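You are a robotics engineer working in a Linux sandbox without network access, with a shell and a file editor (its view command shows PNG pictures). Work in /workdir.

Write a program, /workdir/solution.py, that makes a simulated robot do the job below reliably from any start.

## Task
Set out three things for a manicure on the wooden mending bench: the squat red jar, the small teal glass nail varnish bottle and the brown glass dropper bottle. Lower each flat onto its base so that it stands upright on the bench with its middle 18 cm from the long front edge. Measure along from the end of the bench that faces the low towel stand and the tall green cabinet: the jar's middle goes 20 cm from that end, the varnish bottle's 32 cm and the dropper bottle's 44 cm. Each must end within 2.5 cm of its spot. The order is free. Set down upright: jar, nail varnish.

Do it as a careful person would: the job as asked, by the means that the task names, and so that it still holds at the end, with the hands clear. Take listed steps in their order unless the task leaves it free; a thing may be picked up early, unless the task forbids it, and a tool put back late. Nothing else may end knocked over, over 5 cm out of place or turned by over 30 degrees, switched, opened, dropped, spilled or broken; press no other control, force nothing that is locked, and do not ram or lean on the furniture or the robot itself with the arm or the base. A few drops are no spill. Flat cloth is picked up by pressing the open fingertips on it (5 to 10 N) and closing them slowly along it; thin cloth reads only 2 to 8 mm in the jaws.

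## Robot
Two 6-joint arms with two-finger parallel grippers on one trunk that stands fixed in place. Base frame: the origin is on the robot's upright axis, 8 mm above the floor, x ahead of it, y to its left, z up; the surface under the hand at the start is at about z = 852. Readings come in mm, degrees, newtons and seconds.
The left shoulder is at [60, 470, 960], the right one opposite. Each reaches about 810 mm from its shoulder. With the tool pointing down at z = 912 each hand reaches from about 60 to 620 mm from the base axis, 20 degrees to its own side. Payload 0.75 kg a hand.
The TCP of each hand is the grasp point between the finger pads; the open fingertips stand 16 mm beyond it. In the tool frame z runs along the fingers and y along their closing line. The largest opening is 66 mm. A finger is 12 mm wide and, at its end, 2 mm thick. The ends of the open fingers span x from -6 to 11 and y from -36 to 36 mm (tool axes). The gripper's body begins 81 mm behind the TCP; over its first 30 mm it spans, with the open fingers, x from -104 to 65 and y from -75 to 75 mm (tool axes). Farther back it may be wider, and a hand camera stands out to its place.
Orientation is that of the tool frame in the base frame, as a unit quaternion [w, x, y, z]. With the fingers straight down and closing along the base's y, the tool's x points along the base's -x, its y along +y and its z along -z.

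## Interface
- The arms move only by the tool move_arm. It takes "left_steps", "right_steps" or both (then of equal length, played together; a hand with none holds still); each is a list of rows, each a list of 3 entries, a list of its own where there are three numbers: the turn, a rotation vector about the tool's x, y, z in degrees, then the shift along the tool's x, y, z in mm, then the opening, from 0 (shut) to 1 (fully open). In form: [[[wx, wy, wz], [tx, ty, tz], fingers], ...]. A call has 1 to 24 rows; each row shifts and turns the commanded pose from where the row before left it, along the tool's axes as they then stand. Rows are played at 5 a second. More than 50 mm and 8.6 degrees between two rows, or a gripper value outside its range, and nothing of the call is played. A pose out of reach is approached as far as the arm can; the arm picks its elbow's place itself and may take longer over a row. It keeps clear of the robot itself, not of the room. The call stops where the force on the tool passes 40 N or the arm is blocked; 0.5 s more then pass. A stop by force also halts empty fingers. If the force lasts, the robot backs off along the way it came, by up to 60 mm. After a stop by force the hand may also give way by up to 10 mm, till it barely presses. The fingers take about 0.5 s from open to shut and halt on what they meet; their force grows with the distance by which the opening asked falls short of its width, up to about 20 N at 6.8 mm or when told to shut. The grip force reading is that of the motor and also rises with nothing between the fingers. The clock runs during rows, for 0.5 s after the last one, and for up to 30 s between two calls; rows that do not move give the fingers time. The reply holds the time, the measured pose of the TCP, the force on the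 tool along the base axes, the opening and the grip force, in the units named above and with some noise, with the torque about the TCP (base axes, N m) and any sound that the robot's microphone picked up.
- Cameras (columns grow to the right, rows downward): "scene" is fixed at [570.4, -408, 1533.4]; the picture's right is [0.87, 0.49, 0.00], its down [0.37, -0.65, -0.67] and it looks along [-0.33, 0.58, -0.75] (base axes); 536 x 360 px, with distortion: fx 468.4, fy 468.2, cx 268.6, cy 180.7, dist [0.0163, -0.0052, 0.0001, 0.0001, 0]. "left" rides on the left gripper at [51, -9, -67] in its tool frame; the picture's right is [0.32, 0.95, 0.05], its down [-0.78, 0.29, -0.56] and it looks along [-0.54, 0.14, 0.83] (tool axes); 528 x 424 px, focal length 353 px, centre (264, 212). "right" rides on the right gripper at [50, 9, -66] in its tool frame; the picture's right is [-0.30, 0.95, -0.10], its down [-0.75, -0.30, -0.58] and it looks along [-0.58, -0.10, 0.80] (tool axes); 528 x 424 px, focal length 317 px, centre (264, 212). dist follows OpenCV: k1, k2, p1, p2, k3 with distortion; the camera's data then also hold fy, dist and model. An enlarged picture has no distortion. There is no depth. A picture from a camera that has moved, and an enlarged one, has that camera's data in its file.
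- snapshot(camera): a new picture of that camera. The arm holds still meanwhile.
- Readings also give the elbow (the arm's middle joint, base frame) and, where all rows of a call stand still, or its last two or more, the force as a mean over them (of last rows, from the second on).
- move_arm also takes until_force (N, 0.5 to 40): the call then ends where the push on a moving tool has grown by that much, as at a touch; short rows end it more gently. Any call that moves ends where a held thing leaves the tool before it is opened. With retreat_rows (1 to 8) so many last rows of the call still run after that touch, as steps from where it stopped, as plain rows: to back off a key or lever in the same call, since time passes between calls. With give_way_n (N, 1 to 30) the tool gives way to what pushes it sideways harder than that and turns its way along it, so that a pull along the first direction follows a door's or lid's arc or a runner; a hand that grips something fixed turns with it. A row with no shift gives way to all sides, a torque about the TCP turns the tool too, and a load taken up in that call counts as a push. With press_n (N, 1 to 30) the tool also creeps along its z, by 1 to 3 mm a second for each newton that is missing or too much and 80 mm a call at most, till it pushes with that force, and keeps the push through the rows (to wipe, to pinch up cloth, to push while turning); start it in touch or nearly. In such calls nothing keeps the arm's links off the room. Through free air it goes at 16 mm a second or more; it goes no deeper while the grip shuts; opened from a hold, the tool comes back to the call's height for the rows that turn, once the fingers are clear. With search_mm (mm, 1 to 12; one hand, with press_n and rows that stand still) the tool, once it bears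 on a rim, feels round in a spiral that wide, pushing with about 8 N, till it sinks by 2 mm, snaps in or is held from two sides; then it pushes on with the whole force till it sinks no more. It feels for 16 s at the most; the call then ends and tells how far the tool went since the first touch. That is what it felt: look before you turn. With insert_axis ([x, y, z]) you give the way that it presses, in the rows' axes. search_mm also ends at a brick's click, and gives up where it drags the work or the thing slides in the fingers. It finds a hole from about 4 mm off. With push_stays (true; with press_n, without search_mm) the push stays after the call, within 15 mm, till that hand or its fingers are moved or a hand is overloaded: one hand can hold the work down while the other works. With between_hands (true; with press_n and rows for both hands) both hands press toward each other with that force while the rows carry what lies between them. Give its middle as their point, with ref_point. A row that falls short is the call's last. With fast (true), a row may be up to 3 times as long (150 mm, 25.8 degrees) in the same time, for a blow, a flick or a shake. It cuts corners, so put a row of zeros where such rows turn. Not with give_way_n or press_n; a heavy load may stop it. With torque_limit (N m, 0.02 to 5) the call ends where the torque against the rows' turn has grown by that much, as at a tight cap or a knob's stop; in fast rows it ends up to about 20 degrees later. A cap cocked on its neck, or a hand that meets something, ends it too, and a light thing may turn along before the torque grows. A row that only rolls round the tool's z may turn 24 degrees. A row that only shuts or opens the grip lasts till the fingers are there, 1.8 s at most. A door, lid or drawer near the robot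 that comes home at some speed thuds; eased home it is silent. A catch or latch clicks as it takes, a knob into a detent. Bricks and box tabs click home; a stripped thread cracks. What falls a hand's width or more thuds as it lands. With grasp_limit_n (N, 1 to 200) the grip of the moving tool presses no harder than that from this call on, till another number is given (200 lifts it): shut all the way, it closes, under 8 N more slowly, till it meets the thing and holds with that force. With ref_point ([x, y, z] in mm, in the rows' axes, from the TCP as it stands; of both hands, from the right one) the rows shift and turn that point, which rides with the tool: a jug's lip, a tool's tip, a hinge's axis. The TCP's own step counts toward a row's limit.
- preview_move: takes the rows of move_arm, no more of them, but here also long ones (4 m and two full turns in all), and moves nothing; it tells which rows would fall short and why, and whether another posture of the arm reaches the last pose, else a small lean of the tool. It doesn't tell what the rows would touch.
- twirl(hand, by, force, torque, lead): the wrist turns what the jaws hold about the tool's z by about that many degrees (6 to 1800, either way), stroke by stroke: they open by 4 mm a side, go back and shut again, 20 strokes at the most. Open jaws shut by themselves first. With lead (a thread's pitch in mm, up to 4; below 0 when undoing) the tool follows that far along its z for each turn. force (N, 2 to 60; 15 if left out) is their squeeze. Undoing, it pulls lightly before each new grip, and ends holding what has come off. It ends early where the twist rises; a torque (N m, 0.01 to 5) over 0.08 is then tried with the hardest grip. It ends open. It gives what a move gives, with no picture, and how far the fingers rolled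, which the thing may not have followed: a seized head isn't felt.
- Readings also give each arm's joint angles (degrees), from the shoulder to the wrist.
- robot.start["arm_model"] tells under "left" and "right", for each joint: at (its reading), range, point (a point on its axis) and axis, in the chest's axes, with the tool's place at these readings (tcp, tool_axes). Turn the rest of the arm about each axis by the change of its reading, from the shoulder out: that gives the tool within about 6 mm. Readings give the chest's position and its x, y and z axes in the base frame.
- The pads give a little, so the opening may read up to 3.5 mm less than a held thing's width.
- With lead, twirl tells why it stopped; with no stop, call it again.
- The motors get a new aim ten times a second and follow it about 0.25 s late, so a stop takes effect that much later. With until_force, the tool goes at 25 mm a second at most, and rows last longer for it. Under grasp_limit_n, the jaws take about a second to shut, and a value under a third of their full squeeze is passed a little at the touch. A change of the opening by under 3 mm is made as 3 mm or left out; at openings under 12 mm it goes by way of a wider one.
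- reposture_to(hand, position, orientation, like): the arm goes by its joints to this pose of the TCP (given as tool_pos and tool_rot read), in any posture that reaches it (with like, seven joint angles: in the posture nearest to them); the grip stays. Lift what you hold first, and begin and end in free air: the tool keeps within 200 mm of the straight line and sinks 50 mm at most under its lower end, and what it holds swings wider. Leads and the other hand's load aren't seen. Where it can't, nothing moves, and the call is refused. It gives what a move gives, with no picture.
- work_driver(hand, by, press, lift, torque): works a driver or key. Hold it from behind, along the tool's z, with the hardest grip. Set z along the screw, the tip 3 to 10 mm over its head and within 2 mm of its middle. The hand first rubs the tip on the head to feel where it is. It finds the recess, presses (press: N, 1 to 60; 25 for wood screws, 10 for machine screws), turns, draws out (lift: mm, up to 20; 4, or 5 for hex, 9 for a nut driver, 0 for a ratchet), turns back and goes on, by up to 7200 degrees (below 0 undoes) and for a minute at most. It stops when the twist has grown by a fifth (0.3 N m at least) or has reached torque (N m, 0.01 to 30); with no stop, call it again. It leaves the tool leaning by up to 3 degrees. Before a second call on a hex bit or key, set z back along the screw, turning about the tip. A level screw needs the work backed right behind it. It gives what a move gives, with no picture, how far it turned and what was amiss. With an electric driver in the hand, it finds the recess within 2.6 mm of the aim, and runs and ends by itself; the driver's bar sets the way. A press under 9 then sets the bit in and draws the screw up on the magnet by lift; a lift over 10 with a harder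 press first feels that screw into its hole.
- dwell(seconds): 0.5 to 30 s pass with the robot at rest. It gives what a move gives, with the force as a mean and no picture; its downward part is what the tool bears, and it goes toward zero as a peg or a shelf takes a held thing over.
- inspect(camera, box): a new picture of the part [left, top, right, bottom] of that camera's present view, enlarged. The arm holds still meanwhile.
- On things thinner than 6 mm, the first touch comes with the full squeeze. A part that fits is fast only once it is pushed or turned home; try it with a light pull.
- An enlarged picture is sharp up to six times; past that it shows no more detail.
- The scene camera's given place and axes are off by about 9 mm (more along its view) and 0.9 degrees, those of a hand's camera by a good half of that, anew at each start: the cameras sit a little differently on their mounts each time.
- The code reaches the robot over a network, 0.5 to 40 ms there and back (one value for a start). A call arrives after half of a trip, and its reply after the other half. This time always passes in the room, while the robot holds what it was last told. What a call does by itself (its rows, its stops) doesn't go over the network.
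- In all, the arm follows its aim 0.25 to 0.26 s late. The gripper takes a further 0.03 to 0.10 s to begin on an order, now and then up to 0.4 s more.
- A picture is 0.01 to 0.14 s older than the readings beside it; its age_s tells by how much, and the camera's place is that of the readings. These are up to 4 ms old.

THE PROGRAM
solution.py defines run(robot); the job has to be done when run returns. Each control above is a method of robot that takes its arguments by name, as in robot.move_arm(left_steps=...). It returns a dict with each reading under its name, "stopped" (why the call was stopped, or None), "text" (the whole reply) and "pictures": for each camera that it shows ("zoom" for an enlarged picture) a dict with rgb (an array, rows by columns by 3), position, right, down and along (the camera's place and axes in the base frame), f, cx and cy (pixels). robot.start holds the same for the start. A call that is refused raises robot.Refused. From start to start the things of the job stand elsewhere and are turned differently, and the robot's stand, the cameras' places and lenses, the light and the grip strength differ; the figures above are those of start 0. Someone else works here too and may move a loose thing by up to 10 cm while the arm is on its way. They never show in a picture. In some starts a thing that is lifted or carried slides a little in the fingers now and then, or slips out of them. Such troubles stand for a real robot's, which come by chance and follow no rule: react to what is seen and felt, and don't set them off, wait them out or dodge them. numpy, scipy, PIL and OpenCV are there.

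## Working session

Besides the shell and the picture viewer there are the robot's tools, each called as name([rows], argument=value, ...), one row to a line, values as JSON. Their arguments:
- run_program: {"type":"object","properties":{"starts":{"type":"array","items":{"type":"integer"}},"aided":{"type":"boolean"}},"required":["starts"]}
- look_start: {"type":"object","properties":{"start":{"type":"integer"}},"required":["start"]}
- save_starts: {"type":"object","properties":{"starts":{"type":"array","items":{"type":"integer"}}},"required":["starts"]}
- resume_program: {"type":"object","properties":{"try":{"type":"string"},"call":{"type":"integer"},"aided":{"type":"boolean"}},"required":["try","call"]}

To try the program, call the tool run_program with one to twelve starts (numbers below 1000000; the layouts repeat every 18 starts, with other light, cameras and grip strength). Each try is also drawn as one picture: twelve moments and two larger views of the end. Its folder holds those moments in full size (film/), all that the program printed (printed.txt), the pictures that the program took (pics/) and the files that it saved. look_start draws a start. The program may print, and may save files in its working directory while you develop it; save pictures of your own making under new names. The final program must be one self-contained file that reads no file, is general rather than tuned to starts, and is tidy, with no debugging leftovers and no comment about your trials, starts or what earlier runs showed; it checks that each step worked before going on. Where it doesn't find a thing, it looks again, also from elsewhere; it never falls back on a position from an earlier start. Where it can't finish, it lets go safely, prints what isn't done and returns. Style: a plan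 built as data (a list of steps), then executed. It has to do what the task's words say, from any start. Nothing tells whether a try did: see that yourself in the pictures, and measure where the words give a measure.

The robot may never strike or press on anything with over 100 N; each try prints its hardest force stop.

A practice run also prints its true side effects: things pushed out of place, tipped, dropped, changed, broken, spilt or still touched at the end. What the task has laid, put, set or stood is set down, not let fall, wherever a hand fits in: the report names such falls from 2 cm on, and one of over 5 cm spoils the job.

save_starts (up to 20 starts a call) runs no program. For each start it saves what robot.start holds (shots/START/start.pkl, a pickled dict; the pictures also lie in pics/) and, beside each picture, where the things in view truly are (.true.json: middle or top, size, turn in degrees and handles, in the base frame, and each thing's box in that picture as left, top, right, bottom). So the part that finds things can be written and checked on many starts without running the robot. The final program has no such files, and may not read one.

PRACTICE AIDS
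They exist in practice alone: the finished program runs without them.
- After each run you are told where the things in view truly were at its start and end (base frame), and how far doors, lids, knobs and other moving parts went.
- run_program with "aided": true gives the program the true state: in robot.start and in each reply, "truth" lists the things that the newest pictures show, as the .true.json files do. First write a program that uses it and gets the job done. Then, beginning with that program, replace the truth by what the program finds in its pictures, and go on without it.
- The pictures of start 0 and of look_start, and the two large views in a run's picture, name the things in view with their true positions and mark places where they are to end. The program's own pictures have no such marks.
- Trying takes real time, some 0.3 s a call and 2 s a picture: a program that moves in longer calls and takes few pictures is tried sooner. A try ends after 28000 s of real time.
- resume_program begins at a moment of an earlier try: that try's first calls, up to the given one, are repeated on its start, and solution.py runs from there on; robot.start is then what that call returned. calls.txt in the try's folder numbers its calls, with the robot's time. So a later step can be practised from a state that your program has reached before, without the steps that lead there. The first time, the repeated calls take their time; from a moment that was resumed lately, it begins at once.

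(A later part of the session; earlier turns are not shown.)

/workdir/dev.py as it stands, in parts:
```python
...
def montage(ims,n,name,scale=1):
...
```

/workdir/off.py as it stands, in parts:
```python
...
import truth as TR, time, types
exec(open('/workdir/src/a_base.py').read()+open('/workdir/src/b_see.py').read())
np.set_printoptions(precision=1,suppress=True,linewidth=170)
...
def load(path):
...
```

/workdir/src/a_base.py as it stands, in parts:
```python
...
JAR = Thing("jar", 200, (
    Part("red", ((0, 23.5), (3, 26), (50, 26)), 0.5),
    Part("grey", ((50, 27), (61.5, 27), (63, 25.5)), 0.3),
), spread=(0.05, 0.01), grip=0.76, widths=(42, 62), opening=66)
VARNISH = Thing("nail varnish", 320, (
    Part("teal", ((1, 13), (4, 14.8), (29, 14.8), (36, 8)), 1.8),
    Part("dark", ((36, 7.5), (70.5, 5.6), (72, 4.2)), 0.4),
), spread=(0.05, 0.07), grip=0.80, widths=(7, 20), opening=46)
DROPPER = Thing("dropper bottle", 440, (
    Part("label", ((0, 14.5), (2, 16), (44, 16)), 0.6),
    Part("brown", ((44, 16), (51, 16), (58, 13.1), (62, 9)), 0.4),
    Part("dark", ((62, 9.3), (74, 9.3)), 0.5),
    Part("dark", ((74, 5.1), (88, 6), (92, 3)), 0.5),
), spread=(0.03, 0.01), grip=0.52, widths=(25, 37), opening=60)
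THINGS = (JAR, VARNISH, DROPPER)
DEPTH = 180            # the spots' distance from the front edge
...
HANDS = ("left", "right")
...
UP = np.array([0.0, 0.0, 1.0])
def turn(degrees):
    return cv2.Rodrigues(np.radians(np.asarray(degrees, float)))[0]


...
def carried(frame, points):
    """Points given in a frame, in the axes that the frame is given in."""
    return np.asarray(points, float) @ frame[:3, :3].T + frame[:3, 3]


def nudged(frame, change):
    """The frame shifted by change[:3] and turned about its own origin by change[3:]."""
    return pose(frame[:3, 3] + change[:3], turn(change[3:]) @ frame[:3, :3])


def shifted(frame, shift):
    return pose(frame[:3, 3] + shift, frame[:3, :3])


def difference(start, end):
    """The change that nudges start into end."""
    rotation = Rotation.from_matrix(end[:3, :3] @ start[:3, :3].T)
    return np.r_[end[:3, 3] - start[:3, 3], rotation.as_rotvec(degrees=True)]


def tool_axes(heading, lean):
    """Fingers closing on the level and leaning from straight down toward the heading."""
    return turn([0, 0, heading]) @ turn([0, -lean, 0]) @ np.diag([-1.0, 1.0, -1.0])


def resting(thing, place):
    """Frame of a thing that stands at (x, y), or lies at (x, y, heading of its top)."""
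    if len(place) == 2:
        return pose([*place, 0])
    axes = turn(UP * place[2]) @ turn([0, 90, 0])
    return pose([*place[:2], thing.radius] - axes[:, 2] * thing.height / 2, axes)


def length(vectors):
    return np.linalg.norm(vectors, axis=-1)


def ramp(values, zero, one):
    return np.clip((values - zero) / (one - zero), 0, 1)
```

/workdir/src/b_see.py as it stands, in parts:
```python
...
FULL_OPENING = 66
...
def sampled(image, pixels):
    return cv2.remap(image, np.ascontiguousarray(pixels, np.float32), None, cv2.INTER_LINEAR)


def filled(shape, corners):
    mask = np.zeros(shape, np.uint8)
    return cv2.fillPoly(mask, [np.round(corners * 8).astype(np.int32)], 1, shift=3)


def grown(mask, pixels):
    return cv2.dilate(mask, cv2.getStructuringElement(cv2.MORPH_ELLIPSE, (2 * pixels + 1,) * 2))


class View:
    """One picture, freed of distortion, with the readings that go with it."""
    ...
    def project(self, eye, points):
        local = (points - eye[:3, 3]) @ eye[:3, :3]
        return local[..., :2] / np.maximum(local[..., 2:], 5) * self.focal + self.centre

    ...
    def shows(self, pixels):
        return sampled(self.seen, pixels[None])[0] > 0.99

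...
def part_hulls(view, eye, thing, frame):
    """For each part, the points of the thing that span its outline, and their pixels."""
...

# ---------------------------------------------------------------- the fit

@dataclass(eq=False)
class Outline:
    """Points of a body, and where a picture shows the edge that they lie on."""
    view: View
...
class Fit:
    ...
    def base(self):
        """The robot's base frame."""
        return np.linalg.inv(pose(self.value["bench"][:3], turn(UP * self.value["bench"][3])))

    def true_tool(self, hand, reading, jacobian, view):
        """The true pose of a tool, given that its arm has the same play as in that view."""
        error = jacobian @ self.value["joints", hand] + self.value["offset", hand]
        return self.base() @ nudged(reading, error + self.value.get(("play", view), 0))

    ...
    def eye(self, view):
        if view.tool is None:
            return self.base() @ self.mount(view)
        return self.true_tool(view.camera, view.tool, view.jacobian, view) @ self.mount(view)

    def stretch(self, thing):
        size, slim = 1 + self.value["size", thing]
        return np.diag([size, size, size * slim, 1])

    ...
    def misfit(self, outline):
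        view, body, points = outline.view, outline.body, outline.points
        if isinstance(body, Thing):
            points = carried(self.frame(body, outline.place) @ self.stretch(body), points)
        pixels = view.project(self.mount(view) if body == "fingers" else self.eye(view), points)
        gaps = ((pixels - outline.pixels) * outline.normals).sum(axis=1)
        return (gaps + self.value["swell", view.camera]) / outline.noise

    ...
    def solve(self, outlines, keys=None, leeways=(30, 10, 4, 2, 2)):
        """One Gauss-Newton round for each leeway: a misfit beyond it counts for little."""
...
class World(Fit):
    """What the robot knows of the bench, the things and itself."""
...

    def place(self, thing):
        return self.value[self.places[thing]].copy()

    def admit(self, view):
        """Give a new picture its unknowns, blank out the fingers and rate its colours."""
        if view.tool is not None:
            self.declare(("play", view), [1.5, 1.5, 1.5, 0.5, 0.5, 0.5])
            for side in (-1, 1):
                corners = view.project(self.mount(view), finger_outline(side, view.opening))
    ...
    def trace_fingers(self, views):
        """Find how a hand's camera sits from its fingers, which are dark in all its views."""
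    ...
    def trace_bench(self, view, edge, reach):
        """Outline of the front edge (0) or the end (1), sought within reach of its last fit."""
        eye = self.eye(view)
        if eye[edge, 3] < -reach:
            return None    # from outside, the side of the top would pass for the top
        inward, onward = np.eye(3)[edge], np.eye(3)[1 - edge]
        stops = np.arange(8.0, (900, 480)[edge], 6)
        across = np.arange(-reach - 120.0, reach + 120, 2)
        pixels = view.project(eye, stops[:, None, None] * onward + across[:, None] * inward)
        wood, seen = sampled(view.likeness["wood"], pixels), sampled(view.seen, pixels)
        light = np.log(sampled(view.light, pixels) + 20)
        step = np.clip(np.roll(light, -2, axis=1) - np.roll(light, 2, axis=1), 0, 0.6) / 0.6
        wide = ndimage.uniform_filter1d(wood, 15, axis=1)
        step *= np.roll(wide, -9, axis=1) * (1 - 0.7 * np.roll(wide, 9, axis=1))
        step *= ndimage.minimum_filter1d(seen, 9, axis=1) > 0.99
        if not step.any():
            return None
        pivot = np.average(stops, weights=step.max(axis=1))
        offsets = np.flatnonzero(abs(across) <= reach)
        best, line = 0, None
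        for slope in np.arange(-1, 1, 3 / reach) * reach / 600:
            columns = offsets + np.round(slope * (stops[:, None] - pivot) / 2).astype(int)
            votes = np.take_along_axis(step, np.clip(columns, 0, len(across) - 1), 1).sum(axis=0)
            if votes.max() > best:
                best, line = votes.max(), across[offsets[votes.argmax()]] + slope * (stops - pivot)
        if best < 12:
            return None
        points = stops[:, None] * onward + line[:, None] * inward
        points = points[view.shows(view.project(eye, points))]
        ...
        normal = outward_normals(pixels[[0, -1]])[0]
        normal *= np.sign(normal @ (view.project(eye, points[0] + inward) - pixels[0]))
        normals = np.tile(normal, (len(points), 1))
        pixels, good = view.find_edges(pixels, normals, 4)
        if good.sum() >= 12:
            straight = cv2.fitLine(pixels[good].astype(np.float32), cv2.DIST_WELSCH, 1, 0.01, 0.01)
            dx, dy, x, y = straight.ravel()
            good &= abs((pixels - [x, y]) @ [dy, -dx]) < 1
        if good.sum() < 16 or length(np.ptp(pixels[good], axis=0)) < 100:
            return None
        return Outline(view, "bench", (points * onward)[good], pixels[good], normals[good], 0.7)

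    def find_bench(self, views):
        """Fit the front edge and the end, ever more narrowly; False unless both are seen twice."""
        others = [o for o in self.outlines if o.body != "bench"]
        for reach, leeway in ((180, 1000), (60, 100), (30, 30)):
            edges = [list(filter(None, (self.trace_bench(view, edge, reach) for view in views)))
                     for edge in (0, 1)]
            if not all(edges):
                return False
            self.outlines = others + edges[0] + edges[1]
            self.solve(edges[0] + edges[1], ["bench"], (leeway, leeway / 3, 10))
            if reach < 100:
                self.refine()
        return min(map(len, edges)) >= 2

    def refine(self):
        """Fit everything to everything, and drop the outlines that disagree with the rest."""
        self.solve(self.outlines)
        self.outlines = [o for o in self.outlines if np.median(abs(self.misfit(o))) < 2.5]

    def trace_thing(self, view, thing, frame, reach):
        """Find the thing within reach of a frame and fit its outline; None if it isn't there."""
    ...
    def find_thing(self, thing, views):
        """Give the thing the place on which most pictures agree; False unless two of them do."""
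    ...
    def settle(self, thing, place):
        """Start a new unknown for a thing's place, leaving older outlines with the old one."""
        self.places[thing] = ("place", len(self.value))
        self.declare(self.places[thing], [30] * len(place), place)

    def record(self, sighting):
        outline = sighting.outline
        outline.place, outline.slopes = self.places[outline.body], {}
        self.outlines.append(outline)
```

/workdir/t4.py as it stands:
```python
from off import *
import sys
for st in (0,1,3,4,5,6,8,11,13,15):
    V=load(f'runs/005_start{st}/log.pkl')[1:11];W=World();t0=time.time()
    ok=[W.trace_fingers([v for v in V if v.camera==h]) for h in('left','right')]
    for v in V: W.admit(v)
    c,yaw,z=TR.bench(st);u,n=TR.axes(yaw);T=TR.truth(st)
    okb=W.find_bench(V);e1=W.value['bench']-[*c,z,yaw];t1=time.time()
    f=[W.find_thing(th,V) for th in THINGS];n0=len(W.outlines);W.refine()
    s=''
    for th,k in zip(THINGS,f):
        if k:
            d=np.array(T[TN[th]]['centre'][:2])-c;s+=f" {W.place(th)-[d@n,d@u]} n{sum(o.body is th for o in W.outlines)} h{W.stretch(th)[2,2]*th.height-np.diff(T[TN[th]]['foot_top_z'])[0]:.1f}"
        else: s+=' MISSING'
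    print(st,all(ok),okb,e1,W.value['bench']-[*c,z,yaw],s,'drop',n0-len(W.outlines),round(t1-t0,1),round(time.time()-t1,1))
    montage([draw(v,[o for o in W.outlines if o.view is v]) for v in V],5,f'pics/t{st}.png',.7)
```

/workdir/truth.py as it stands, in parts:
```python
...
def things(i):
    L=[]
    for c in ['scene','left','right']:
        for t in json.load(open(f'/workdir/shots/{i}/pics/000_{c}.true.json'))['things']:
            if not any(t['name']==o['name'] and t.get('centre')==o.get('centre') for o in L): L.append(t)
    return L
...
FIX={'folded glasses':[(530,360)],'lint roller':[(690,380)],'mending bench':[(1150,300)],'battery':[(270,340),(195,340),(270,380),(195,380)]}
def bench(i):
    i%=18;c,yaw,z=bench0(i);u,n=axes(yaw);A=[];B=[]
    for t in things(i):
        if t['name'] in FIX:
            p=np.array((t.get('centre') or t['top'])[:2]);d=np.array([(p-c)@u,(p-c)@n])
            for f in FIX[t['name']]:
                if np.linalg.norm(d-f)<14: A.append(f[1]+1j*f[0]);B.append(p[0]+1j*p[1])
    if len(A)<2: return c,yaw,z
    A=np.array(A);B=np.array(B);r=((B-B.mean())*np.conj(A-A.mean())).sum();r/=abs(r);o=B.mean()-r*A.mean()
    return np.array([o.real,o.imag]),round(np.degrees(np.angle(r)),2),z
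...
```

```bash
cd /workdir && cat > t5.py <<'E'
from off import *
import sys
st=15
V=load(f'runs/005_start{st}/log.pkl')[1:11];W=World()
ok=[W.trace_fingers([v for v in V if v.camera==h]) for h in('left','right')]
for v in V: W.admit(v)
def rep():
    for o in W.outlines:
        if o.body!='fingers': print(V.index(o.view),getattr(o.body,'name',o.body),len(o.points),o.points[[0,-1],:2].ravel() if o.body=='bench' else '',np.median(abs(W.misfit(o))).round(1),W.value.get(('play',o.view)))
    print({k:v for k,v in W.value.items() if k[0] in('mount','joints','offset')})
W.find_bench(V);rep()
for th in THINGS: W.find_thing(th,V)
W.refine();rep()
E
python t5.py; python - <<'E'
from off import *
V=load(f'runs/005_start5/log.pkl')
T={}
for v in V:T.update(v.truth)
for k in('folded glasses','lint roller'):print(T.get(k))
E
```

```text
0 bench 39 [  0. 452.   0. 776.] 0.1 [ 0.1  0.   0.  -0.  -0.1  0.2]
2 bench 62 [  0.   8.   0. 374.] 0.2 [ 0.5  0.2 -0.1  0.1 -0.  -0.1]
3 bench 54 [  0.   8.   0. 374.] 0.1 [ 0.1 -0.   0.  -0.1 -0.1 -0.1]
4 bench 34 [  0. 296.  -0. 494.] 0.1 [-0.1 -0.   0.   0.   0.1  0.1]
5 bench 102 [  0.  80.  -0. 692.] 0.1 [-0.4 -0.1  0.1  0.   0.1  0.2]
6 bench 48 [  0. 614.  -0. 896.] 0.1 [-0.5 -0.   0.   0.1  0.2  0.7]
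7 bench 20 [  0.  14.  -0. 626.] 0.7 [ 0.5  0.1 -0.1 -0.7 -0.4 -2.3]
8 bench 30 [ -0. 704.   0. 878.] 0.3 [-0.2 -0.   0.1  0.5  0.2  1.4]
9 bench 142 [  0.   8.  -0. 896.] 0.1 None
1 bench 43 [ 32.   0. 476.   0.] 0.2 [ 0. -0.  0. -0.  0.  0.]
2 bench 62 [  8.   0. 476.  -0.] 0.1 [ 0.5  0.2 -0.1  0.1 -0.  -0.1]
3 bench 64 [  8.  -0. 386.  -0.] 0.1 [ 0.1 -0.   0.  -0.1 -0.1 -0.1]
5 bench 23 [182.   0. 314.   0.] 0.2 [-0.4 -0.1  0.1  0.   0.1  0.2]
{('mount', 'scene'): array([-2.2, -0.2,  2.8, -0.1,  0.5, -0. ]), ('mount', 'left'): array([ 4.1, -0.4,  3.2,  0.1,  0.1, -0.2]), ('joints', 'left'): array([-0.6, -0.5, -0.4, -1.7, -0.4, -0. ]), ('offset', 'left'): array([ 0.5,  0.2, -0. , -1.1, -0. ,  0.7]), ('mount', 'right'): array([ 0.4,  0.7, -0.3, -0.1,  0. , -0.1]), ('joints', 'right'): array([-0. , -0.1, -0.3,  0.7, -2.7, -2.3]), ('offset', 'right'): array([ 1.1,  0.1, -0. ,  1.1, -0.4,  1.2])}
0 bench 39 [  0. 452.   0. 776.] 0.2 [-1.4 -1.   2.7  0.6  0.   0.8]
2 bench 62 [  0.   8.   0. 374.] 0.3 [ 1.1  0.8 -1.  -0.  -0.1 -0.1]
3 bench 54 [  0.   8.   0. 374.] 0.2 [-0.7 -0.9  0.4 -0.2  0.1 -0.3]
4 bench 34 [  0. 296.  -0. 494.] 0.1 [-0.9 -1.8 -0.3  0.5 -0.   0.1]
5 bench 102 [  0.  80.  -0. 692.] 0.1 [ 0.2  2.3 -0.9 -0.1  0.1  0.2]
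6 bench 48 [  0. 614.  -0. 896.] 0.2 [-0.7 -1.3 -2.1 -0.   0.2  1.1]
7 bench 20 [  0.  14.  -0. 626.] 0.6 [ 3.3  4.6 -1.  -0.5  0.2 -2.2]
8 bench 30 [ -0. 704.   0. 878.] 1.9 [-1.2 -1.6  0.4 -0.  -0.3  0.4]
9 bench 142 [  0.   8.  -0. 896.] 0.4 None
1 bench 43 [ 32.   0. 476.   0.] 0.3 [ 0.4 -0.4  1.6 -0.2 -0.2  0.2]
2 bench 62 [  8.   0. 476.  -0.] 0.2 [ 1.1  0.8 -1.  -0.  -0.1 -0.1]
3 bench 64 [  8.  -0. 386.  -0.] 0.1 [-0.7 -0.9  0.4 -0.2  0.1 -0.3]
5 bench 23 [182.   0. 314.   0.] 0.3 [ 0.2  2.3 -0.9 -0.1  0.1  0.2]
1 jar 48  0.2 [ 0.4 -0.4  1.6 -0.2 -0.2  0.2]
4 jar 102  0.5 [-0.9 -1.8 -0.3  0.5 -0.   0.1]
5 jar 110  0.3 [ 0.2  2.3 -0.9 -0.1  0.1  0.2]
8 jar 77  0.5 [-1.2 -1.6  0.4 -0.  -0.3  0.4]
9 jar 74  0.9 None
0 nail varnish 36  0.6 [-1.4 -1.   2.7  0.6  0.   0.8]
4 nail varnish 81  0.6 [-0.9 -1.8 -0.3  0.5 -0.   0.1]
6 nail varnish 50  0.6 [-0.7 -1.3 -2.1 -0.   0.2  1.1]
7 nail varnish 46  1.4 [ 3.3  4.6 -1.  -0.5  0.2 -2.2]
8 nail varnish 53  0.4 [-1.2 -1.6  0.4 -0.  -0.3  0.4]
9 nail varnish 45  0.6 None
1 dropper bottle 66  0.5 [ 0.4 -0.4  1.6 -0.2 -0.2  0.2]
2 dropper bottle 84  0.5 [ 1.1  0.8 -1.  -0.  -0.1 -0.1]
3 dropper bottle 74  0.6 [-0.7 -0.9  0.4 -0.2  0.1 -0.3]
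4 dropper bottle 46  0.4 [-0.9 -1.8 -0.3  0.5 -0.   0.1]
5 dropper bottle 63  0.7 [ 0.2  2.3 -0.9 -0.1  0.1  0.2]
{('mount', 'scene'): array([ -1.7, -10.5,   8.4,   1. ,   0.4,   0.7]), ('mount', 'left'): array([ 4.1, -0.6,  3.3, -0. ,  0.1, -0.3]), ('joints', 'left'): array([-2. , -1.3,  0.5, -0.2,  0.5,  0.4]), ('offset', 'left'): array([ 0.6,  8. , -0.7,  0.3,  2.1,  0.4]), ('mount', 'right'): array([ 0.6,  0.9, -0.6, -0. , -0.1, -0. ]), ('joints', 'right'): array([ 0.8, -0. , -0.3,  1.3, -2.5, -2.2]), ('offset', 'right'): array([ 0.6, -0.7, -3. ,  1. , -0.8,  2. ])}
{'name': 'folded glasses', 'centre': [761.0, 103.0, 874.0], 'size': [138.0, 50.0, 41.0], 'yaw': -94.0, 'tilt': 0, 'foot_top_z': [853.0, 894.0]}
{'name': 'lint roller', 'centre': [710.0, 250.0, 879.0], 'size': [217.0, 51.0, 51.0], 'yaw': -163.0, 'tilt': 0, 'foot_top_z': [853.0, 904.0], 'handles': [[764.0, 266.0, 879.0]]}
```

```bash
cd /workdir && python - <<'E'
s=open('truth.py').read()
s=s.replace("    for t in things(i):\n        if t['name'] in FIX:","    for t in things(i)+([dict(name='folded glasses',centre=[761,103]),dict(name='lint roller',centre=[710,250])] if i==5 else []):\n        if t['name'] in FIX:")
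open('truth.py','w').write(s)
b=open('src/b_see.py').read()
b=b.replace("np.arange(-1, 1, 3 / reach) * reach / 600","np.arange(-0.3, 0.3, 0.005)").replace("if eye[edge, 3] < -reach:","if eye[edge, 3] < 30 - reach:")
b=b.replace("((180, 1000), (60, 100), (30, 30))","((180, 1000), (90, 100), (60, 30))")
b=b.replace("if good.sum() < 16 or length(np.ptp(pixels[good], axis=0)) < 100:","if good.sum() < max(16, len(good) / 2) or length(np.ptp(pixels[good], axis=0)) < 100:")
open('src/b_see.py','w').write(b)
E
python t4.py
```

```text
0 True True [6.2 0.6 3.  0.3] [5.1 4.4 1.7 0.3]  [-2.  -3.3] n6 h-0.3 [-1.7 -3.6] n6 h-0.0 [-1.9 -3.4] n7 h-2.4 drop 0 2.0 9.2
1 True True [ -2.2   1.2 -11.7   0.5] [ 3.7 -1.7 -3.9  0.3]  [ 0.7 -0.6] n6 h0.7 [0.2 3.1] n4 h-1.2 [ 1.2 -1.2] n2 h0.9 drop 0 1.8 11.1
3 True True [-6.9 12.   7.1  0.3] [-0.6  6.3  0.8  0.7]  [1.  1.5] n6 h-0.6 [1.6 1. ] n5 h2.1 [-0.6  0.5] n5 h-2.5 drop 0 1.7 9.7
4 True True [ 0.  -3.1 -3.4 -0.6] [1.2 3.8 0.7 0.1]  [-1.4 -1. ] n7 h-0.7 [-2.1 -0.9] n6 h-0.7 [-1.2 -1.7] n7 h-2.1 drop 0 1.8 12.5
5 True True [ 0.2  5.2 -0.7 -0.4] [ 1.5 -1.8  1.1 -0.6]  [-1.1 -3.3] n6 h0.8 [ 0.4 -3.5] n6 h1.7 [-1.5 -2.7] n7 h-1.5 drop 0 1.7 9.8
6 True True [-4.5  2.9 -4.4 -0.4] [-3.9 -0.9 -1.4 -0.2]  [ 0.2 -1. ] n4 h-0.1 [ 0.1 -0.6] n5 h1.1 [-0.5 -1. ] n4 h-1.9 drop 0 1.7 8.0
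8 True True [ 5.6  3.6 -1.3  0.2] [ 1.6  4.2 -1.4 -0.1]  [-1.1 -1.2] n6 h0.1 [-0.5 -0.7] n6 h0.4 [-0.5 -0.8] n5 h-2.5 drop 0 1.7 10.6
11 True True [ 2.2 -3.2  2.5 -0.8] [ 0.3  2.  -2.7 -0.5]  [0.2 2.4] n7 h0.2 [0.2 2.8] n6 h0.9 [-0.5  1.8] n6 h-1.1 drop 0 1.6 8.1
13 True True [-1.7  3.7 -0.5  0.2] [-1.7  4.5 -0.3 -0.1]  [-0.5 -3.7] n5 h-0.7 [-0.3 -3.3] n6 h-0.0 [-0.9 -2.6] n5 h-2.1 drop 0 1.6 7.9
15 True True [10.1  4.4 -2.4  0. ] [ 6.3  5.6 -1.1  0.2]  [-1.3 -3.5] n6 h0.3 [-1.3 -4.4] n6 h0.6 [-0.5 -3. ] n6 h-2.3 drop 0 1.7 9.5
```

```bash
cd /workdir && df -h . | tail -1 && python - <<'E'
b=open('src/b_see.py').read()
b=b.replace('''    def place(self, thing):
        return self.value[self.places[thing]].copy()
''','''    def place(self, thing):
        return self.value[self.places[thing]].copy()

    def cover(self, view, thing, frame):
        """Mask of the pixels that a thing in this frame covers."""
        hulls = part_hulls(view, self.eye(view), thing, frame @ self.stretch(thing))
        return np.max([filled(view.seen.shape, pixels) for _, pixels in hulls], axis=0)
''')
b=b.rstrip('\n')+'''

    def follow(self, view, thing):
        """Update a thing's place from a new picture. Gives how far it has moved, if that shows."""
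        place = self.place(thing)
        sighting = self.trace_thing(view, thing, resting(thing, place), 30)
        if not sighting or sighting.score < 0.3:
            shown = self.cover(view, thing, resting(thing, place)) * view.seen > 0
            area = shown.sum() / view.scale(self.eye(view), [*place[:2], thing.radius]) ** 2
            bare = area > thing.radius * 30 and view.likeness["wood"][shown].mean() > 0.75
            return np.inf if bare else None
        scale = view.scale(self.eye(view), [*place[:2], thing.radius])
        if length(sighting.shift) < 4 + 8 / scale:
            self.record(sighting)
        elif scale > 1.5:
            self.settle(thing, place + sighting.shift[:len(place)])
            self.record(sighting)
        return max(length(sighting.shift) - 8 / scale, 0)

    def bare_wood(self, views):
        """Map of the bench top: how far each point is from the edges and from other belongings."""
        points = np.mgrid[:MAP[0], :MAP[1], :1][..., 0].transpose(1, 2, 0) * CELL
        other = np.zeros(MAP)
        for view in views:
            covers = [self.cover(view, thing, resting(thing, self.place(thing)))
                      for thing in self.places]
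            counts = view.seen * (1 - grown(np.max(covers, axis=0), 6))
            other += sampled(counts * (0.6 - view.likeness["wood"]), view.project(self.eye(view), points))
        other[0] = other[:, 0] = 1
        return cv2.distanceTransform(np.uint8(other < 0.3), cv2.DIST_L2, 5) * CELL

'''
b=b.replace('''# ---------------------------------------------------------------- the fit
''','''# ---------------------------------------------------------------- the fit

CELL, MAP = 2.5, (160, 360)    # size and number of the cells in maps of the bench top

''')
open('src/b_see.py','w').write(b)
E
cat > src/c_arm.py <<'E'

# ---------------------------------------------------------------- the arms

class Mishap(Exception):
    """A step did not work out."""


def backed(tool, distance):
    """The tool drawn back along its fingers."""
    return shifted(tool, -distance * tool[:3, 2])


class Arm:
    """An arm with soft joints, steered by its readings and by what the fit knows of its errors."""

    JOINTS = [0, 1, 3, 4, 5, 6]

    def __init__(self, robot, world, hand):
        self.robot, self.world, self.hand = robot, world, hand
        model = robot.start["arm_model"][hand]
        self.home, self.points, self.axes = (np.array(model[key], float)[self.JOINTS]
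                                             for key in ("at", "point", "axis"))
        self.points += robot.start["chest position"]
        self.tcp = np.add(model["tcp"], robot.start["chest position"])
        # How far each joint trails its command when it runs backward and forward; learnt in use.
        self.lags = np.array([[-0.2, -2.4, -0.9, -0.2, -0.3, -0.2], [0.2, -0.2, 0.2, 0.2, 0.2, 0.2]])
        self.jaws, self.view = FULL_OPENING, None
        self.read(robot.start)
        self.command = self.tool

    def read(self, reply):
        w, x, y, z = reply[f"{self.hand}_tool_rot"]
        self.tool = pose(reply[f"{self.hand}_tool_pos"], Rotation.from_quat([x, y, z, w]).as_matrix())
        self.angles = np.array(reply[f"{self.hand}_joint angles"], float)[self.JOINTS]
        self.opening = reply[f"{self.hand}_gripper_width"]
        if reply.get("stopped") or "out of reach" in reply.get("text", ""):
            self.command = self.tool
            raise Mishap(f"the {self.hand} arm stopped: {reply.get('stopped') or 'out of reach'}")

    def jacobian(self, further=0.0):
        """How the tool shifts and turns for a degree of each joint, with the joints turned further."""
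        link, lines = np.eye(4), []
        for axis, point, angle in zip(self.axes, self.points, self.angles + further - self.home):
            lines.append((link[:3, :3] @ axis, carried(link, point)))
            link = link @ pose(point, turn(axis * angle)) @ pose(-point)
        tcp = carried(link, self.tcp)
        return np.column_stack([np.r_[np.radians(np.cross(axis, tcp - point)), axis]
                                for axis, point in lines])

    def pose(self):
        return self.world.true_tool(self.hand, self.tool, self.jacobian(), self.view)

    def strain(self, positions, axes):
        """How awkward these tool poses are for the arm; infinite where it can't take them."""
        shoulder = carried(self.world.base(), self.points[1])
        upper, fore = length(self.points[[2, 4]] - self.points[[1, 2]])
        wrist = positions - length(self.tcp - self.points[4]) * axes[:, 2] - shoulder
        span, level = length(wrist), length(wrist[:, :2])
        outward = wrist * [1, 1, 0] / level[:, None]
        dip = np.arccos(np.clip((span ** 2 + fore ** 2 - upper ** 2) / (2 * span * fore), -1, 1))
        rise = (np.arctan2(wrist[:, 2], level) - dip)[:, None]
        bend = np.degrees(np.arccos((outward * np.cos(rise) + UP * np.sin(rise)) @ axes[:, 2]))
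        twist = np.degrees(np.arccos(np.clip(np.cross(UP, outward) @ axes[:, 1], -1, 1)))
        spare = upper + fore - span
        possible = (spare > 18) & (span > 250) & (bend > 25) & (bend < 118) & (twist < 100)
        return np.where(possible, 2 * ramp(spare, 60, 18) ** 2 + (twist / 70) ** 2, np.inf)

    def swing(self, position, heading, lean):
        """Go through free air to a pose given in the base frame."""
        self.command, self.view = pose(position, tool_axes(heading, lean)), None
        x, y, z, w = Rotation.from_matrix(self.command[:3, :3]).as_quat().tolist()
        self.read(self.robot.reposture_to(hand=self.hand, position=self.command[:3, 3].tolist(),
                                          orientation=[w, x, y, z]))

    def play(self, commands, openings=None):
        rows = []
        for command, self.jaws in zip(commands, openings or [self.jaws] * len(commands)):
            shift, rotation = difference(self.command, command).reshape(2, 3) @ self.command[:3, :3]
            rows.append([rotation.tolist(), shift.tolist(), float(self.jaws / FULL_OPENING)])
            self.command = command
        self.read(self.robot.move_arm(**{f"{self.hand}_steps": rows}))

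    def set_jaws(self, opening):
        openings = [*np.linspace(min(self.opening, FULL_OPENING), opening, 5)[1:], opening]
        self.play([self.command] * len(openings), openings)

    def glide(self, target, pace):
        """One stroke toward a true pose, leading each joint by the lag that it will have."""
        change = (difference(self.pose(), target).reshape(2, 3) @ self.world.base()[:3, :3]).ravel()
        before, jacobian = self.tool, self.jacobian()
        turns = np.linalg.solve(jacobian, change)
        ways = (turns > 0).astype(int), np.arange(6)
        lag = np.where(abs(turns) > 0.08, self.lags[ways], self.lag())
        first = nudged(self.tool, jacobian @ lag)
        way = difference(first, nudged(nudged(self.tool, change), self.jacobian(turns) @ lag))
        count = int(max(length(way[:3]) / pace, length(way[3:]) / 6)) + 1
        self.play([nudged(first, way * i / count) for i in range(count + 1)])
        turned = np.linalg.solve(jacobian, difference(before, self.tool)) * np.sign(turns)
        stuck = (abs(turns) > 0.08) & (turned < 0.03)
        self.lags[ways] += 0.6 * (turned > 0.1) * (self.lag() - self.lags[ways])
        self.lags[ways] += stuck * np.clip(turns, -0.15, 0.15)

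    def lag(self):
        return np.linalg.solve(self.jacobian(), difference(self.tool, self.command))

    def move(self, target, stroke=45, pace=12):
        """Go along a straight line to a true pose, stroke by stroke."""
        start = self.pose()
        way = difference(start, target)
        count = int(max(length(way[:3]), 3 * length(way[3:])) / stroke) + 1
        for i in range(1, count + 1):
            self.glide(nudged(start, way * i / count), pace)

    def align(self, target, tolerance):
        """Correct the pose till it is within a tolerance along each of the tool's axes."""
        for _ in range(5):
            miss = difference(self.pose(), target)
            if (abs(miss[:3] @ target[:3, :3]) < tolerance).all() and length(miss[3:]) < 1.5:
                return
            self.move(target)
        if (abs(difference(self.pose(), target)[:3] @ target[:3, :3]) > np.add(tolerance, 2.5)).any():
            raise Mishap(f"the {self.hand} hand does not get to its aim")

    def look(self):
        self.view = View(self.hand, self.robot.snapshot(camera=self.hand)["pictures"][self.hand], self)
        return self.view

E
cat > src/d_plan.py <<'E'

# ---------------------------------------------------------------- the plan

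HOVER = 115        # the hand comes and goes this far over its grip, above the tallest thing
LIFT = 22          # things are carried low, and round one another
NEAR_ENOUGH = 12   # a thing that is seen this close to its spot is well within the tolerance


@dataclass
class Step:
    action: str        # a method of Job
    hand: str
    thing: Thing
    axes: np.ndarray   # of the tool
    place: np.ndarray  # of the thing


def spot(thing):
    return np.array([DEPTH, thing.along], float)


def in_place(thing, place):
    return len(place) == 2 and length(place - spot(thing)) < NEAR_ENOUGH


def hovering(tool):
    return backed(tool, HOVER / -tool[2, 2])


def gripper_points(opening):
    """Corners of the fingers and the gripper's body, all along their way in (tool frame)."""
    depths = np.linspace(-81, 16, 12)
    slices = [(-half, half, opening / 2 + np.interp(z, (-55, -30, 16), (27, 21, 3)), z)
              for z, half in zip(depths, np.interp(depths, (-55, 16), (25, 8)))]
    slices += [(-35, 35, 75, -81), (-35, 35, 75, -111), (-104, 0, 25, -81),
               (40, 72, 26, -60), (40, 72, 26, -111)]
    return np.array([(x, y, z - back) for rear, front, side, z in slices for x in (rear, front)
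                     for y in (-side, side) for back in range(0, 100, 20)])


def crowding(clearance):
    return np.where(clearance > 0, 12 * ramp(clearance, 40, 0) ** 2, np.inf)


class Planner:
    """Chooses the order, the hands, their lean and the ways; hands a thing on where need be."""

    MOVE_COST = 8
    STOPS = np.mgrid[50:300:30, 70:800:35].reshape(2, -1).T.astype(float)

    def __init__(self, world, arms, bare_wood):
        self.world, self.arms, self.bare_wood = world, arms, bare_wood

    def grip(self, thing, place, axes):
        """The tool's pose with the thing between the middles of its pads."""
        frame = resting(thing, place) @ self.world.stretch(thing)
        return pose(carried(frame, UP * thing.grip * thing.height) - 2 * axes[:, 0], axes)

    def strain(self, hand, tool, shifts):
        return np.max([self.arms[hand].strain(end[:3, 3] + np.pad(shifts, ((0, 0), (0, 1))), tool[:3, :3])
                       for end in (tool, hovering(tool))], axis=0)

    def clearance(self, thing, tool, places):
        """Map of how far the tool and its load keep from the other things, shifted to each cell."""
        load = [turn(UP * angle) @ [thing.radius - 4, 0, 0] for angle in range(0, 360, 30)]
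        points = np.vstack([carried(tool, gripper_points(thing.opening)), load])
        free = np.ones(MAP, np.uint8)
        for other in (other for other in places if other is not thing):
            frame = resting(other, places[other]) @ self.world.stretch(other)
            for part in other.parts:
                heights, radii = np.transpose(part.profile)
                ends = carried(frame, UP * heights[[0, -1], None])
                top = ends[:, 2].max() + radii.max() * length(frame[2, :2])
                hits = (ends[:, None] - points[points[:, 2] < top + 12]).reshape(-1, 3)
                hull = cv2.convexHull(np.round(hits[:, 1::-1] / CELL).astype(np.int32))
                cv2.fillConvexPoly(free, hull, 0)
                cv2.polylines(free, [hull], True, 0, int(2 * radii.max() / CELL))
        return np.minimum(cv2.distanceTransform(free, cv2.DIST_L2, 5), 100) * CELL

    def options(self, thing, start, places, stops):
        """For each grip that can take the thing at start: the cost of ending at each stop, and a
        function for the cost of the straight ways from a place to the stops."""
        clutter = 3 * ramp(self.bare_wood - thing.radius, 25, -10) ** 2
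        ends = np.vstack([start, stops])
        for hand, lean, heading in itertools.product(HANDS, (0, 12, 24, 36), range(-120, 121, 15)):
            tool = self.grip(thing, (0, 0), tool_axes(heading, lean))
            costs = self.strain(hand, tool, ends) + (lean / 40) ** 2
            if np.isinf(costs[0]):
                continue
            clearance = self.clearance(thing, tool, places)

            def hazard(points, clearance=clearance):
                cells = points[..., ::-1] / CELL
                return crowding(sampled(clearance, cells)) + sampled(clutter, cells)

            def ways(place, hazard=hazard):
                return (0.1 + hazard(np.linspace(place, stops, 30)).mean(axis=0)) * length(stops - place) / 50

            costs += hazard(ends[None])[0]
            if np.isfinite(costs[0]):
                yield hand, tool[:3, :3], costs[0] + costs[1:], ways

    def moves(self, thing, places):
        """The cheapest move to the thing's spot, and that to a stop on the way: (cost, steps)."""
        start, goal = places[thing], spot(thing)
        stops = np.vstack([goal, self.STOPS])
        direct, halfway = [], []
        for hand, axes, costs, ways in self.options(thing, start, places, stops):
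            outward = ways(start)
            totals = np.where(np.isfinite(costs), costs[0] + outward + ways(goal), np.inf)
            totals[1:] += 0.2
            best = totals.argmin()
            route = [stops[best], goal] if best else [goal]
            direct.append((totals[best], hand, axes, route))
            totals = (costs + outward)[1:] + self.onward[thing]
            totals[length(self.STOPS - start) < 50] = np.inf
            best = totals.argmin()
            halfway.append((totals[best], hand, axes, [self.STOPS[best]]))
        for choices in filter(None, (direct, halfway)):
            cost, hand, axes, route = min(choices, key=lambda choice: choice[0])
            if np.isfinite(cost):
                actions = [("take", start), *(("carry", place) for place in route),
                           ("set_down", route[-1])]
                yield cost + self.MOVE_COST, [Step(action, hand, thing, axes, place)
                                              for action, place in actions]

    def onward_costs(self, thing):
        """What it costs to bring the thing from each stop to its spot, with the others in theirs."""
        options = self.options(thing, spot(thing), {t: spot(t) for t in THINGS}, self.STOPS)
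        return np.min([np.full(len(self.STOPS), 100.0),
                       *(costs + ways(spot(thing)) for _, _, costs, ways in options)], axis=0)

    def plan(self):
        """Steps that bring the things to their spots, or as many of them as can be."""
        places = {thing: self.world.place(thing) for thing in self.world.places}
        self.onward = {thing: self.onward_costs(thing) for thing in places}

        def left_over(places):
            return [thing for thing in places if not in_place(thing, places[thing])]

        queue, best = [(0.0, places, [])], (len(left_over(places)), [])
        for _ in range(40):
            if not queue or best[0] == 0:
                break
            queue.sort(key=lambda state: state[0] + 2 * self.MOVE_COST * len(left_over(state[1])))
            spent, places, steps = queue.pop(0)
            if len(left_over(places)) < best[0]:
                best = len(left_over(places)), steps
            for thing in left_over(places):
                for cost, more in self.moves(thing, places):
                    queue.append((spent + cost, {**places, thing: more[-1].place}, steps + more))
        return best[1]

E
sed -i "s#exec(open('/workdir/src/a_base.py').read()+open('/workdir/src/b_see.py').read())#import glob\nfor _f in sorted(glob.glob('/workdir/src/[a-e]_*.py')): exec(compile(open(_f).read(),_f,'exec'))#" off.py
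cat > t6.py <<'E'
from off import *
ims=[]
for st in (0,1,3,4,5,6,8,11,13,15):
    V=load(f'runs/005_start{st}/log.pkl')[1:11];W=World()
    s0=pickle.load(open(f'shots/{st}/start.pkl','rb'));rob=types.SimpleNamespace(start=s0)
    ok=[W.trace_fingers([v for v in V if v.camera==h]) for h in('left','right')]
    for v in V: W.admit(v)
    W.find_bench(V);[W.find_thing(th,V) for th in THINGS];W.refine()
    bw=W.bare_wood([v for v in V[2:] if v.tool is not None]);t0=time.time()
    P=Planner(W,{h:Arm(rob,W,h) for h in HANDS},bw);steps=P.plan()
    im=np.dstack([np.clip(bw*5,0,200).astype(np.uint8)]*3).copy();s=''
    col={JAR:(255,0,0),VARNISH:(0,160,160),DROPPER:(120,70,0)};pt=lambda p:(int(p[1]/CELL),int(p[0]/CELL))
    for k in steps:
        if k.action=='take':
            s+=f" | {k.thing.name[:4]} {k.hand[0]} h{np.degrees(np.arctan2(-k.axes[0,1],k.axes[1,1])):.0f} l{np.degrees(np.arccos(-k.axes[2,2])):.0f}";cv2.circle(im,pt(k.place),int(k.thing.radius/CELL),col[k.thing],-1)
        else: cv2.line(im,pt(last),pt(k.place),col[k.thing],1)
        if k.action=='set_down': cv2.circle(im,pt(k.place),int(k.thing.radius/CELL),col[k.thing],1)
        last=k.place
    print(st,round(time.time()-t0,1),s);ims.append(im)
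montage(ims,4,'pics/a.png',1.3)
E
python t6.py
```

```text
/dev/vda        252G  2.0G   80G   3% /
0 6.9  | jar l h-45 l12 | jar r h90 l12 | nail l h-45 l24 | drop r h30 l12 | drop l h-60 l12
1 2.1  | jar r h45 l0 | drop l h-60 l24 | nail l h-45 l24
3 4.0  | jar l h-60 l0 | drop l h-45 l12 | jar r h60 l24 | nail l h-45 l24
4 5.7  | drop r h45 l0 | jar r h30 l0 | nail l h-45 l36 | drop l h-60 l24
5 1.6  | jar r h60 l36 | drop r h45 l36 | nail l h-45 l24 | nail r h30 l24
6 2.4  | jar r h90 l36 | drop r h90 l24 | nail l h-45 l12 | nail r h60 l12
8 1.8  | jar r h60 l12 | nail l h-45 l24 | drop l h-75 l36
11 2.2  | jar r h45 l0 | drop l h-75 l36 | nail l h-15 l24
13 1.9  | drop l h-45 l12 | jar r h75 l36 | nail l h-30 l24
15 2.3  | jar r h45 l24 | drop r h45 l24 | nail l h-60 l12 | nail r h45 l12/workdir/src/d_plan.py:97: RuntimeWarning: invalid value encountered in multiply
  return (0.1 + hazard(np.linspace(place, stops, 30)).mean(axis=0)) * length(stops - place) / 50
```

View /workdir/pics/a.png

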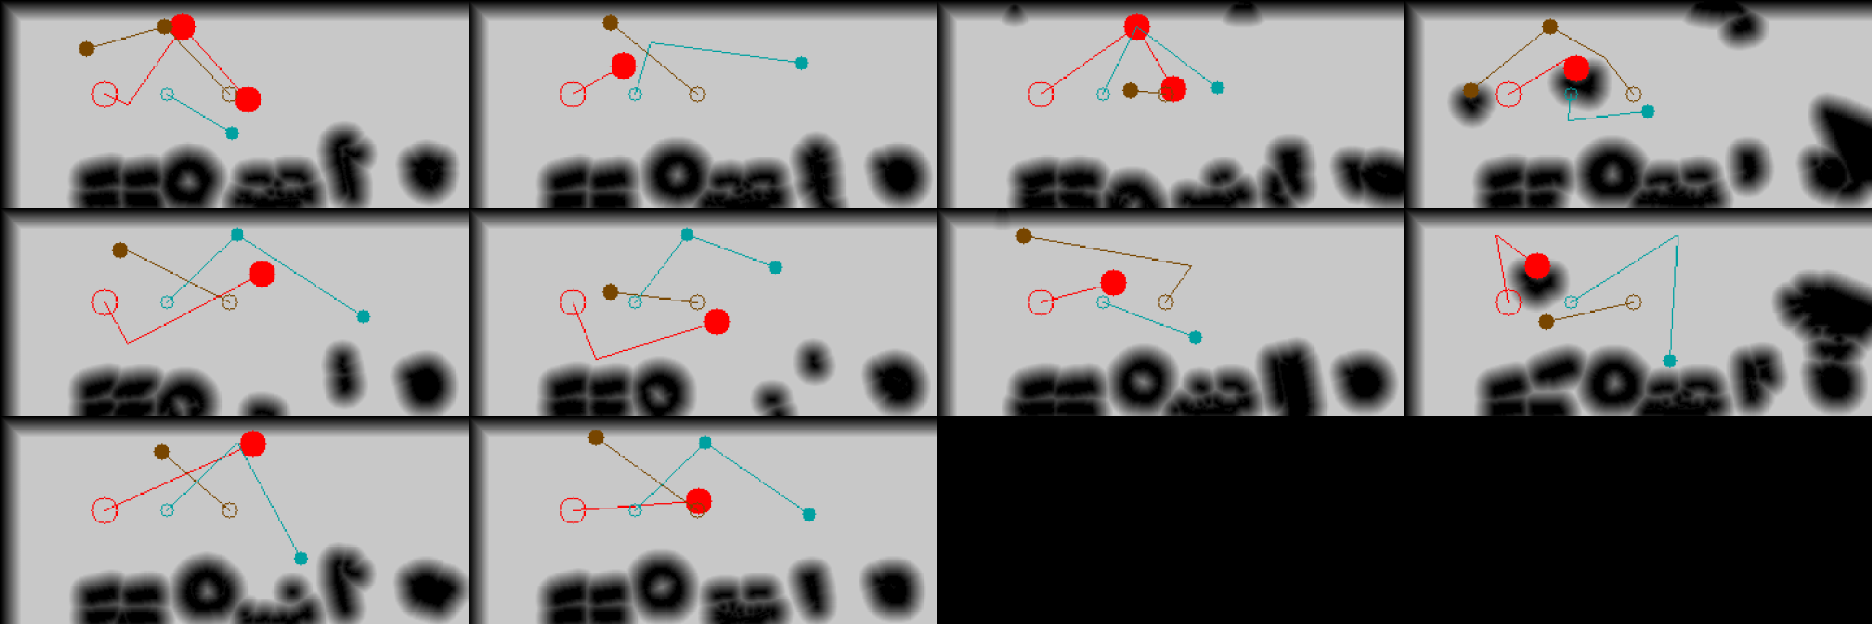

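```bash
cd /workdir && python - <<'E'
b=open('src/b_see.py').read()
b=b.replace('''        other[0] = other[:, 0] = 1
''','''        for thing in self.places:    # deep shadows
            other[length(points[..., :2] - self.place(thing)[:2]) < thing.radius + 45] = 0
        other[:int(30 / CELL)] = other[:, :int(30 / CELL)] = 1
''')
open('src/b_see.py','w').write(b)
d=open('src/d_plan.py').read()
d=d.replace("12 * ramp(clearance, 40, 0) ** 2, np.inf)","14 * ramp(clearance, 32, 0) ** 2, np.inf)")
d=d.replace("return (0.1 + hazard(np.linspace(place, stops, 30)).mean(axis=0)) * length(stops - place) / 50","return (0.25 + hazard(np.linspace(place, stops, 30)).mean(axis=0)) * (length(stops - place) + 1) / 50")
d=d.replace("np.mgrid[50:300:30, 70:800:35]","np.mgrid[60:300:25, 70:800:35]")
open('src/d_plan.py','w').write(d)
E
cat > src/e_job.py <<'E'

# ---------------------------------------------------------------- doing it

# Poses from which the hands look over the bench: position in the base frame, heading and lean.
REST = {"left": ((350, 420, 1150), -75, -5), "right": ((350, -420, 1150), 75, -5)}
VIEWPOINTS = {
    "left": [((350, 190, 1130), -75, -5), ((330, 180, 1120), 0, -12)],
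    "right": [((350, -200, 1130), 60, -5), ((330, -280, 1150), 0, -15),
              ((400, -200, 1150), -70, -12)],
}
MORE_VIEWPOINTS = {
    "left": [((420, 250, 1090), -100, 10), ((260, 60, 1100), -20, 0), ((300, 380, 1120), 0, -10)],
    "right": [((420, -280, 1090), 100, 5), ((260, -80, 1100), 10, 0), ((460, -330, 1100), -50, -5),
              ((270, -380, 1130), 10, -10)],
}


class Job:
    """Carries out the steps of a plan; each raises Mishap unless it has worked."""

    def __init__(self, robot):
        self.robot, self.world = robot, World()
        self.arms = {hand: Arm(robot, self.world, hand) for hand in HANDS}
        self.bench_found = False
        self.held = self.hold = None    # the thing in the jaws, and its frame in the tool's

    def scene(self):
        return View("scene", self.robot.snapshot(camera="scene")["pictures"]["scene"])

    def look_around(self, viewpoints):
        views = []
        for hand, arm in self.arms.items():
            for viewpoint in [*viewpoints[hand], REST[hand]]:
                arm.swing(*viewpoint)
                views.append(arm.look())
        return views + [self.scene()]

    def survey(self):
        """Find the bench and the things afresh, from further viewpoints if need be."""
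        world, views = self.world, []
        world.places = {}
        for hand, arm in self.arms.items():
            arm.swing(*REST[hand])
        for viewpoints in (VIEWPOINTS, MORE_VIEWPOINTS):
            views += self.look_around(viewpoints)
            if not self.bench_found:
                for hand in HANDS:
                    world.trace_fingers([view for view in views if view.camera == hand])
            for view in views:
                world.admit(view)
            self.bench_found = self.bench_found or world.find_bench(views)
            if self.bench_found and all([world.find_thing(thing, views) for thing in THINGS]):
                break
        if not world.places:
            raise Mishap("neither bench nor things are found")
        world.refine()
        return world.bare_wood([view for view in views if view.tool is not None])

    def check(self, view):
        """Take in a new picture; gives the things that it shows, which must not have moved."""
        world = self.world
        world.admit(view)
        if self.held:
            arm, thing = self.held
            view.seen *= 1 - grown(world.cover(view, thing, arm.pose() @ self.hold), 8)
        moves = {thing: world.follow(view, thing) for thing in world.places}
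        world.refine()
        for thing, distance in moves.items():
            if distance is not None and distance > 12:
                raise Mishap(f"the {thing.name} is not where it was")
        return [thing for thing, distance in moves.items() if distance is not None]

    def take(self, arm, step):
        """Come in along the fingers, looking and correcting on the way; grip and lift."""
        thing = step.thing

        def grip():
            return gripping(self.world, thing, self.world.place(thing), step.axes)

        arm.set_jaws(thing.opening)
        arm.move(hovering(grip()), stroke=110, pace=25)
        seen = 0
        for distance in (HOVER / -step.axes[2, 2], 80, 48, 24, 0):
            arm.move(backed(grip(), distance))
            seen += thing in self.check(arm.look())
            if distance < 80 and not seen:
                raise Mishap(f"the {thing.name} is not seen from close by")
            arm.align(backed(grip(), distance), (3, 1.2, 3) if distance < 80 else (6, 4, 6))
        arm.set_jaws(0)
        self.check_grip(arm, thing)
        self.held = arm, thing
        self.hold = np.linalg.inv(arm.pose()) @ resting(thing, self.world.place(thing))
        del self.world.places[thing]
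        lifted = shifted(arm.pose(), UP * LIFT)
        arm.move(lifted, pace=6)
        arm.align(lifted, 5)
        self.check_grip(arm, thing)
        self.check_way(arm)

    def check_grip(self, arm, thing):
        if not thing.widths[0] < arm.opening < thing.widths[1]:
            raise Mishap(f"the {thing.name} is not in the jaws")

    def check_way(self, arm):
        self.check(self.scene())
        for other in self.arms.values():
            if other is not arm:
                self.check(other.look())

    def over(self, arm, place, height):
        """The tool's pose with the held thing upright at a height over a place."""
        frame = arm.pose() @ self.hold
        upright = turn(np.degrees(np.cross(frame[:3, 2], UP))) @ frame[:3, :3]
        return pose([*place, height], upright) @ np.linalg.inv(self.hold)

    def carry(self, arm, step):
        start = (arm.pose() @ self.hold)[:2, 3]
        count = int(length(step.place - start) / 40) + 1
        for place in np.linspace(start, step.place, count + 1)[1:]:
            arm.glide(pose([*place, LIFT]) @ np.linalg.inv(self.hold), pace=10)
            self.check_grip(arm, step.thing)

    def lower(self, arm, place):
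        """Lower the held thing till the bench bears it, and ease the push off again."""
        above = pose([*place, 8]) @ np.linalg.inv(self.hold)
        arm.move(above, pace=4)
        heights = [arm.tool[2, 3]]
        while len(heights) < 4 or heights[-4] - heights[-1] > 2.5:
            if len(heights) > 14:
                raise Mishap("the bench is not felt")
            arm.play([shifted(arm.command, -2.5 * UP)])
            heights.append(arm.tool[2, 3])
        arm.play([shifted(arm.command, 6 * UP)])

    def set_down(self, arm, step):
        thing = step.thing
        self.lower(arm, step.place)
        self.check_grip(arm, thing)
        self.world.settle(thing, (arm.pose() @ self.hold)[:2, 3])
        self.held = None
        arm.set_jaws(thing.opening)
        arm.move(hovering(arm.pose()), stroke=30)
        self.check(arm.look())
        self.rest(arm)

    def rest(self, arm):
        position, heading, lean = REST[arm.hand]
        way = difference(arm.pose(), self.world.base() @ pose(position, tool_axes(heading, lean)))
        arm.move(nudged(arm.pose(), way / 2), stroke=110, pace=25)
        arm.swing(position, heading, lean)
        arm.set_jaws(FULL_OPENING)

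    def back_off(self, arm, thing):
        """After a mishap: set down what is still held, let go and draw the hand clear."""
        if self.held and arm.opening > thing.widths[0]:
            self.lower(arm, (arm.pose() @ self.hold)[:2, 3])
        self.held = None
        arm.set_jaws(thing.opening)
        tool = arm.pose()
        rise = max(HOVER + 50 - tool[2, 3], 0)
        arm.move(backed(tool, rise / -tool[2, 2]), stroke=30)
        self.rest(arm)

    def execute(self, plan):
        for step in plan:
            arm = self.arms[step.hand]
            try:
                getattr(self, step.action)(arm, step)
            except Mishap as mishap:
                print(f"{step.action}, {step.thing.name}: {mishap}")
                self.back_off(arm, step.thing)
                return


def run(robot):
    job = Job(robot)
    for _ in range(6):
        plan = Planner(job.world, job.arms, job.survey()).plan()
        if not plan:
            break
        job.execute(plan)
    for thing in THINGS:
        if thing not in job.world.places or not in_place(thing, job.world.place(thing)):
            print(f"Not done: the {thing.name} does not stand on its spot.")
E
python - <<'E'
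d=open('/workdir/src/d_plan.py').read()
i=d.index("    def grip(self");j=d.index("    def strain(")
d=d[:i]+d[j:]
d=d.replace("self.grip(thing,","gripping(self.world, thing,").replace('''def hovering(tool):''','''def gripping(world, thing, place, axes):
    """The tool's pose with the thing between the middles of its pads."""
    frame = resting(thing, place) @ world.stretch(thing)
    return pose(carried(frame, UP * thing.grip * thing.height) - 2 * axes[:, 0], axes)


def hovering(tool):''')
open('/workdir/src/d_plan.py','w').write(d)
E
cat > src/z_dev.py <<'E'


# ---- development wrapper
import pickle, sys, time, traceback
_run = run
class _Rec:
    def __init__(s, robot):
        s.r = robot; s.start = robot.start; s.Refused = robot.Refused; s.log = [('start', {}, s.pack(robot.start), '')]
    def pack(s, r):
        r = dict(r)
        if r.get('pictures'): r['pictures'] = {c: {**p, 'rgb': cv2.imencode('.png', np.asarray(p['rgb']))[1]} for c, p in r['pictures'].items()}
        return r
    def __getattr__(s, name):
        def call(**kw):
            where = '>'.join(f.name for f in traceback.extract_stack()[:-1] if f.name in dir(Job) + dir(Arm) and f.name not in ('execute', 'play'))
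            try: r = getattr(s.r, name)(**kw)
            except s.Refused as e:
                s.log.append((name, kw, str(e), where)); raise
            s.log.append((name, kw, s.pack(r), where)); return r
        return call
def run(robot):
    rec = _Rec(robot); t0 = time.process_time()
    try: _run(rec)
    except Exception: print(traceback.format_exc()[-700:])
    pickle.dump(rec.log, open('rec.pkl', 'wb')); print('calls', len(rec.log), 'cpu', round(time.process_time() - t0))
E
cat > build.sh <<'E'
#!/bin/sh
cd /workdir; cat src/[a-e]_*.py > solution.py; [ "$1" = final ] || cat src/z_dev.py >> solution.py; python -m py_compile solution.py && wc -l solution.py
E
chmod +x build.sh; ./build.sh
```

```text
1140 solution.py
```

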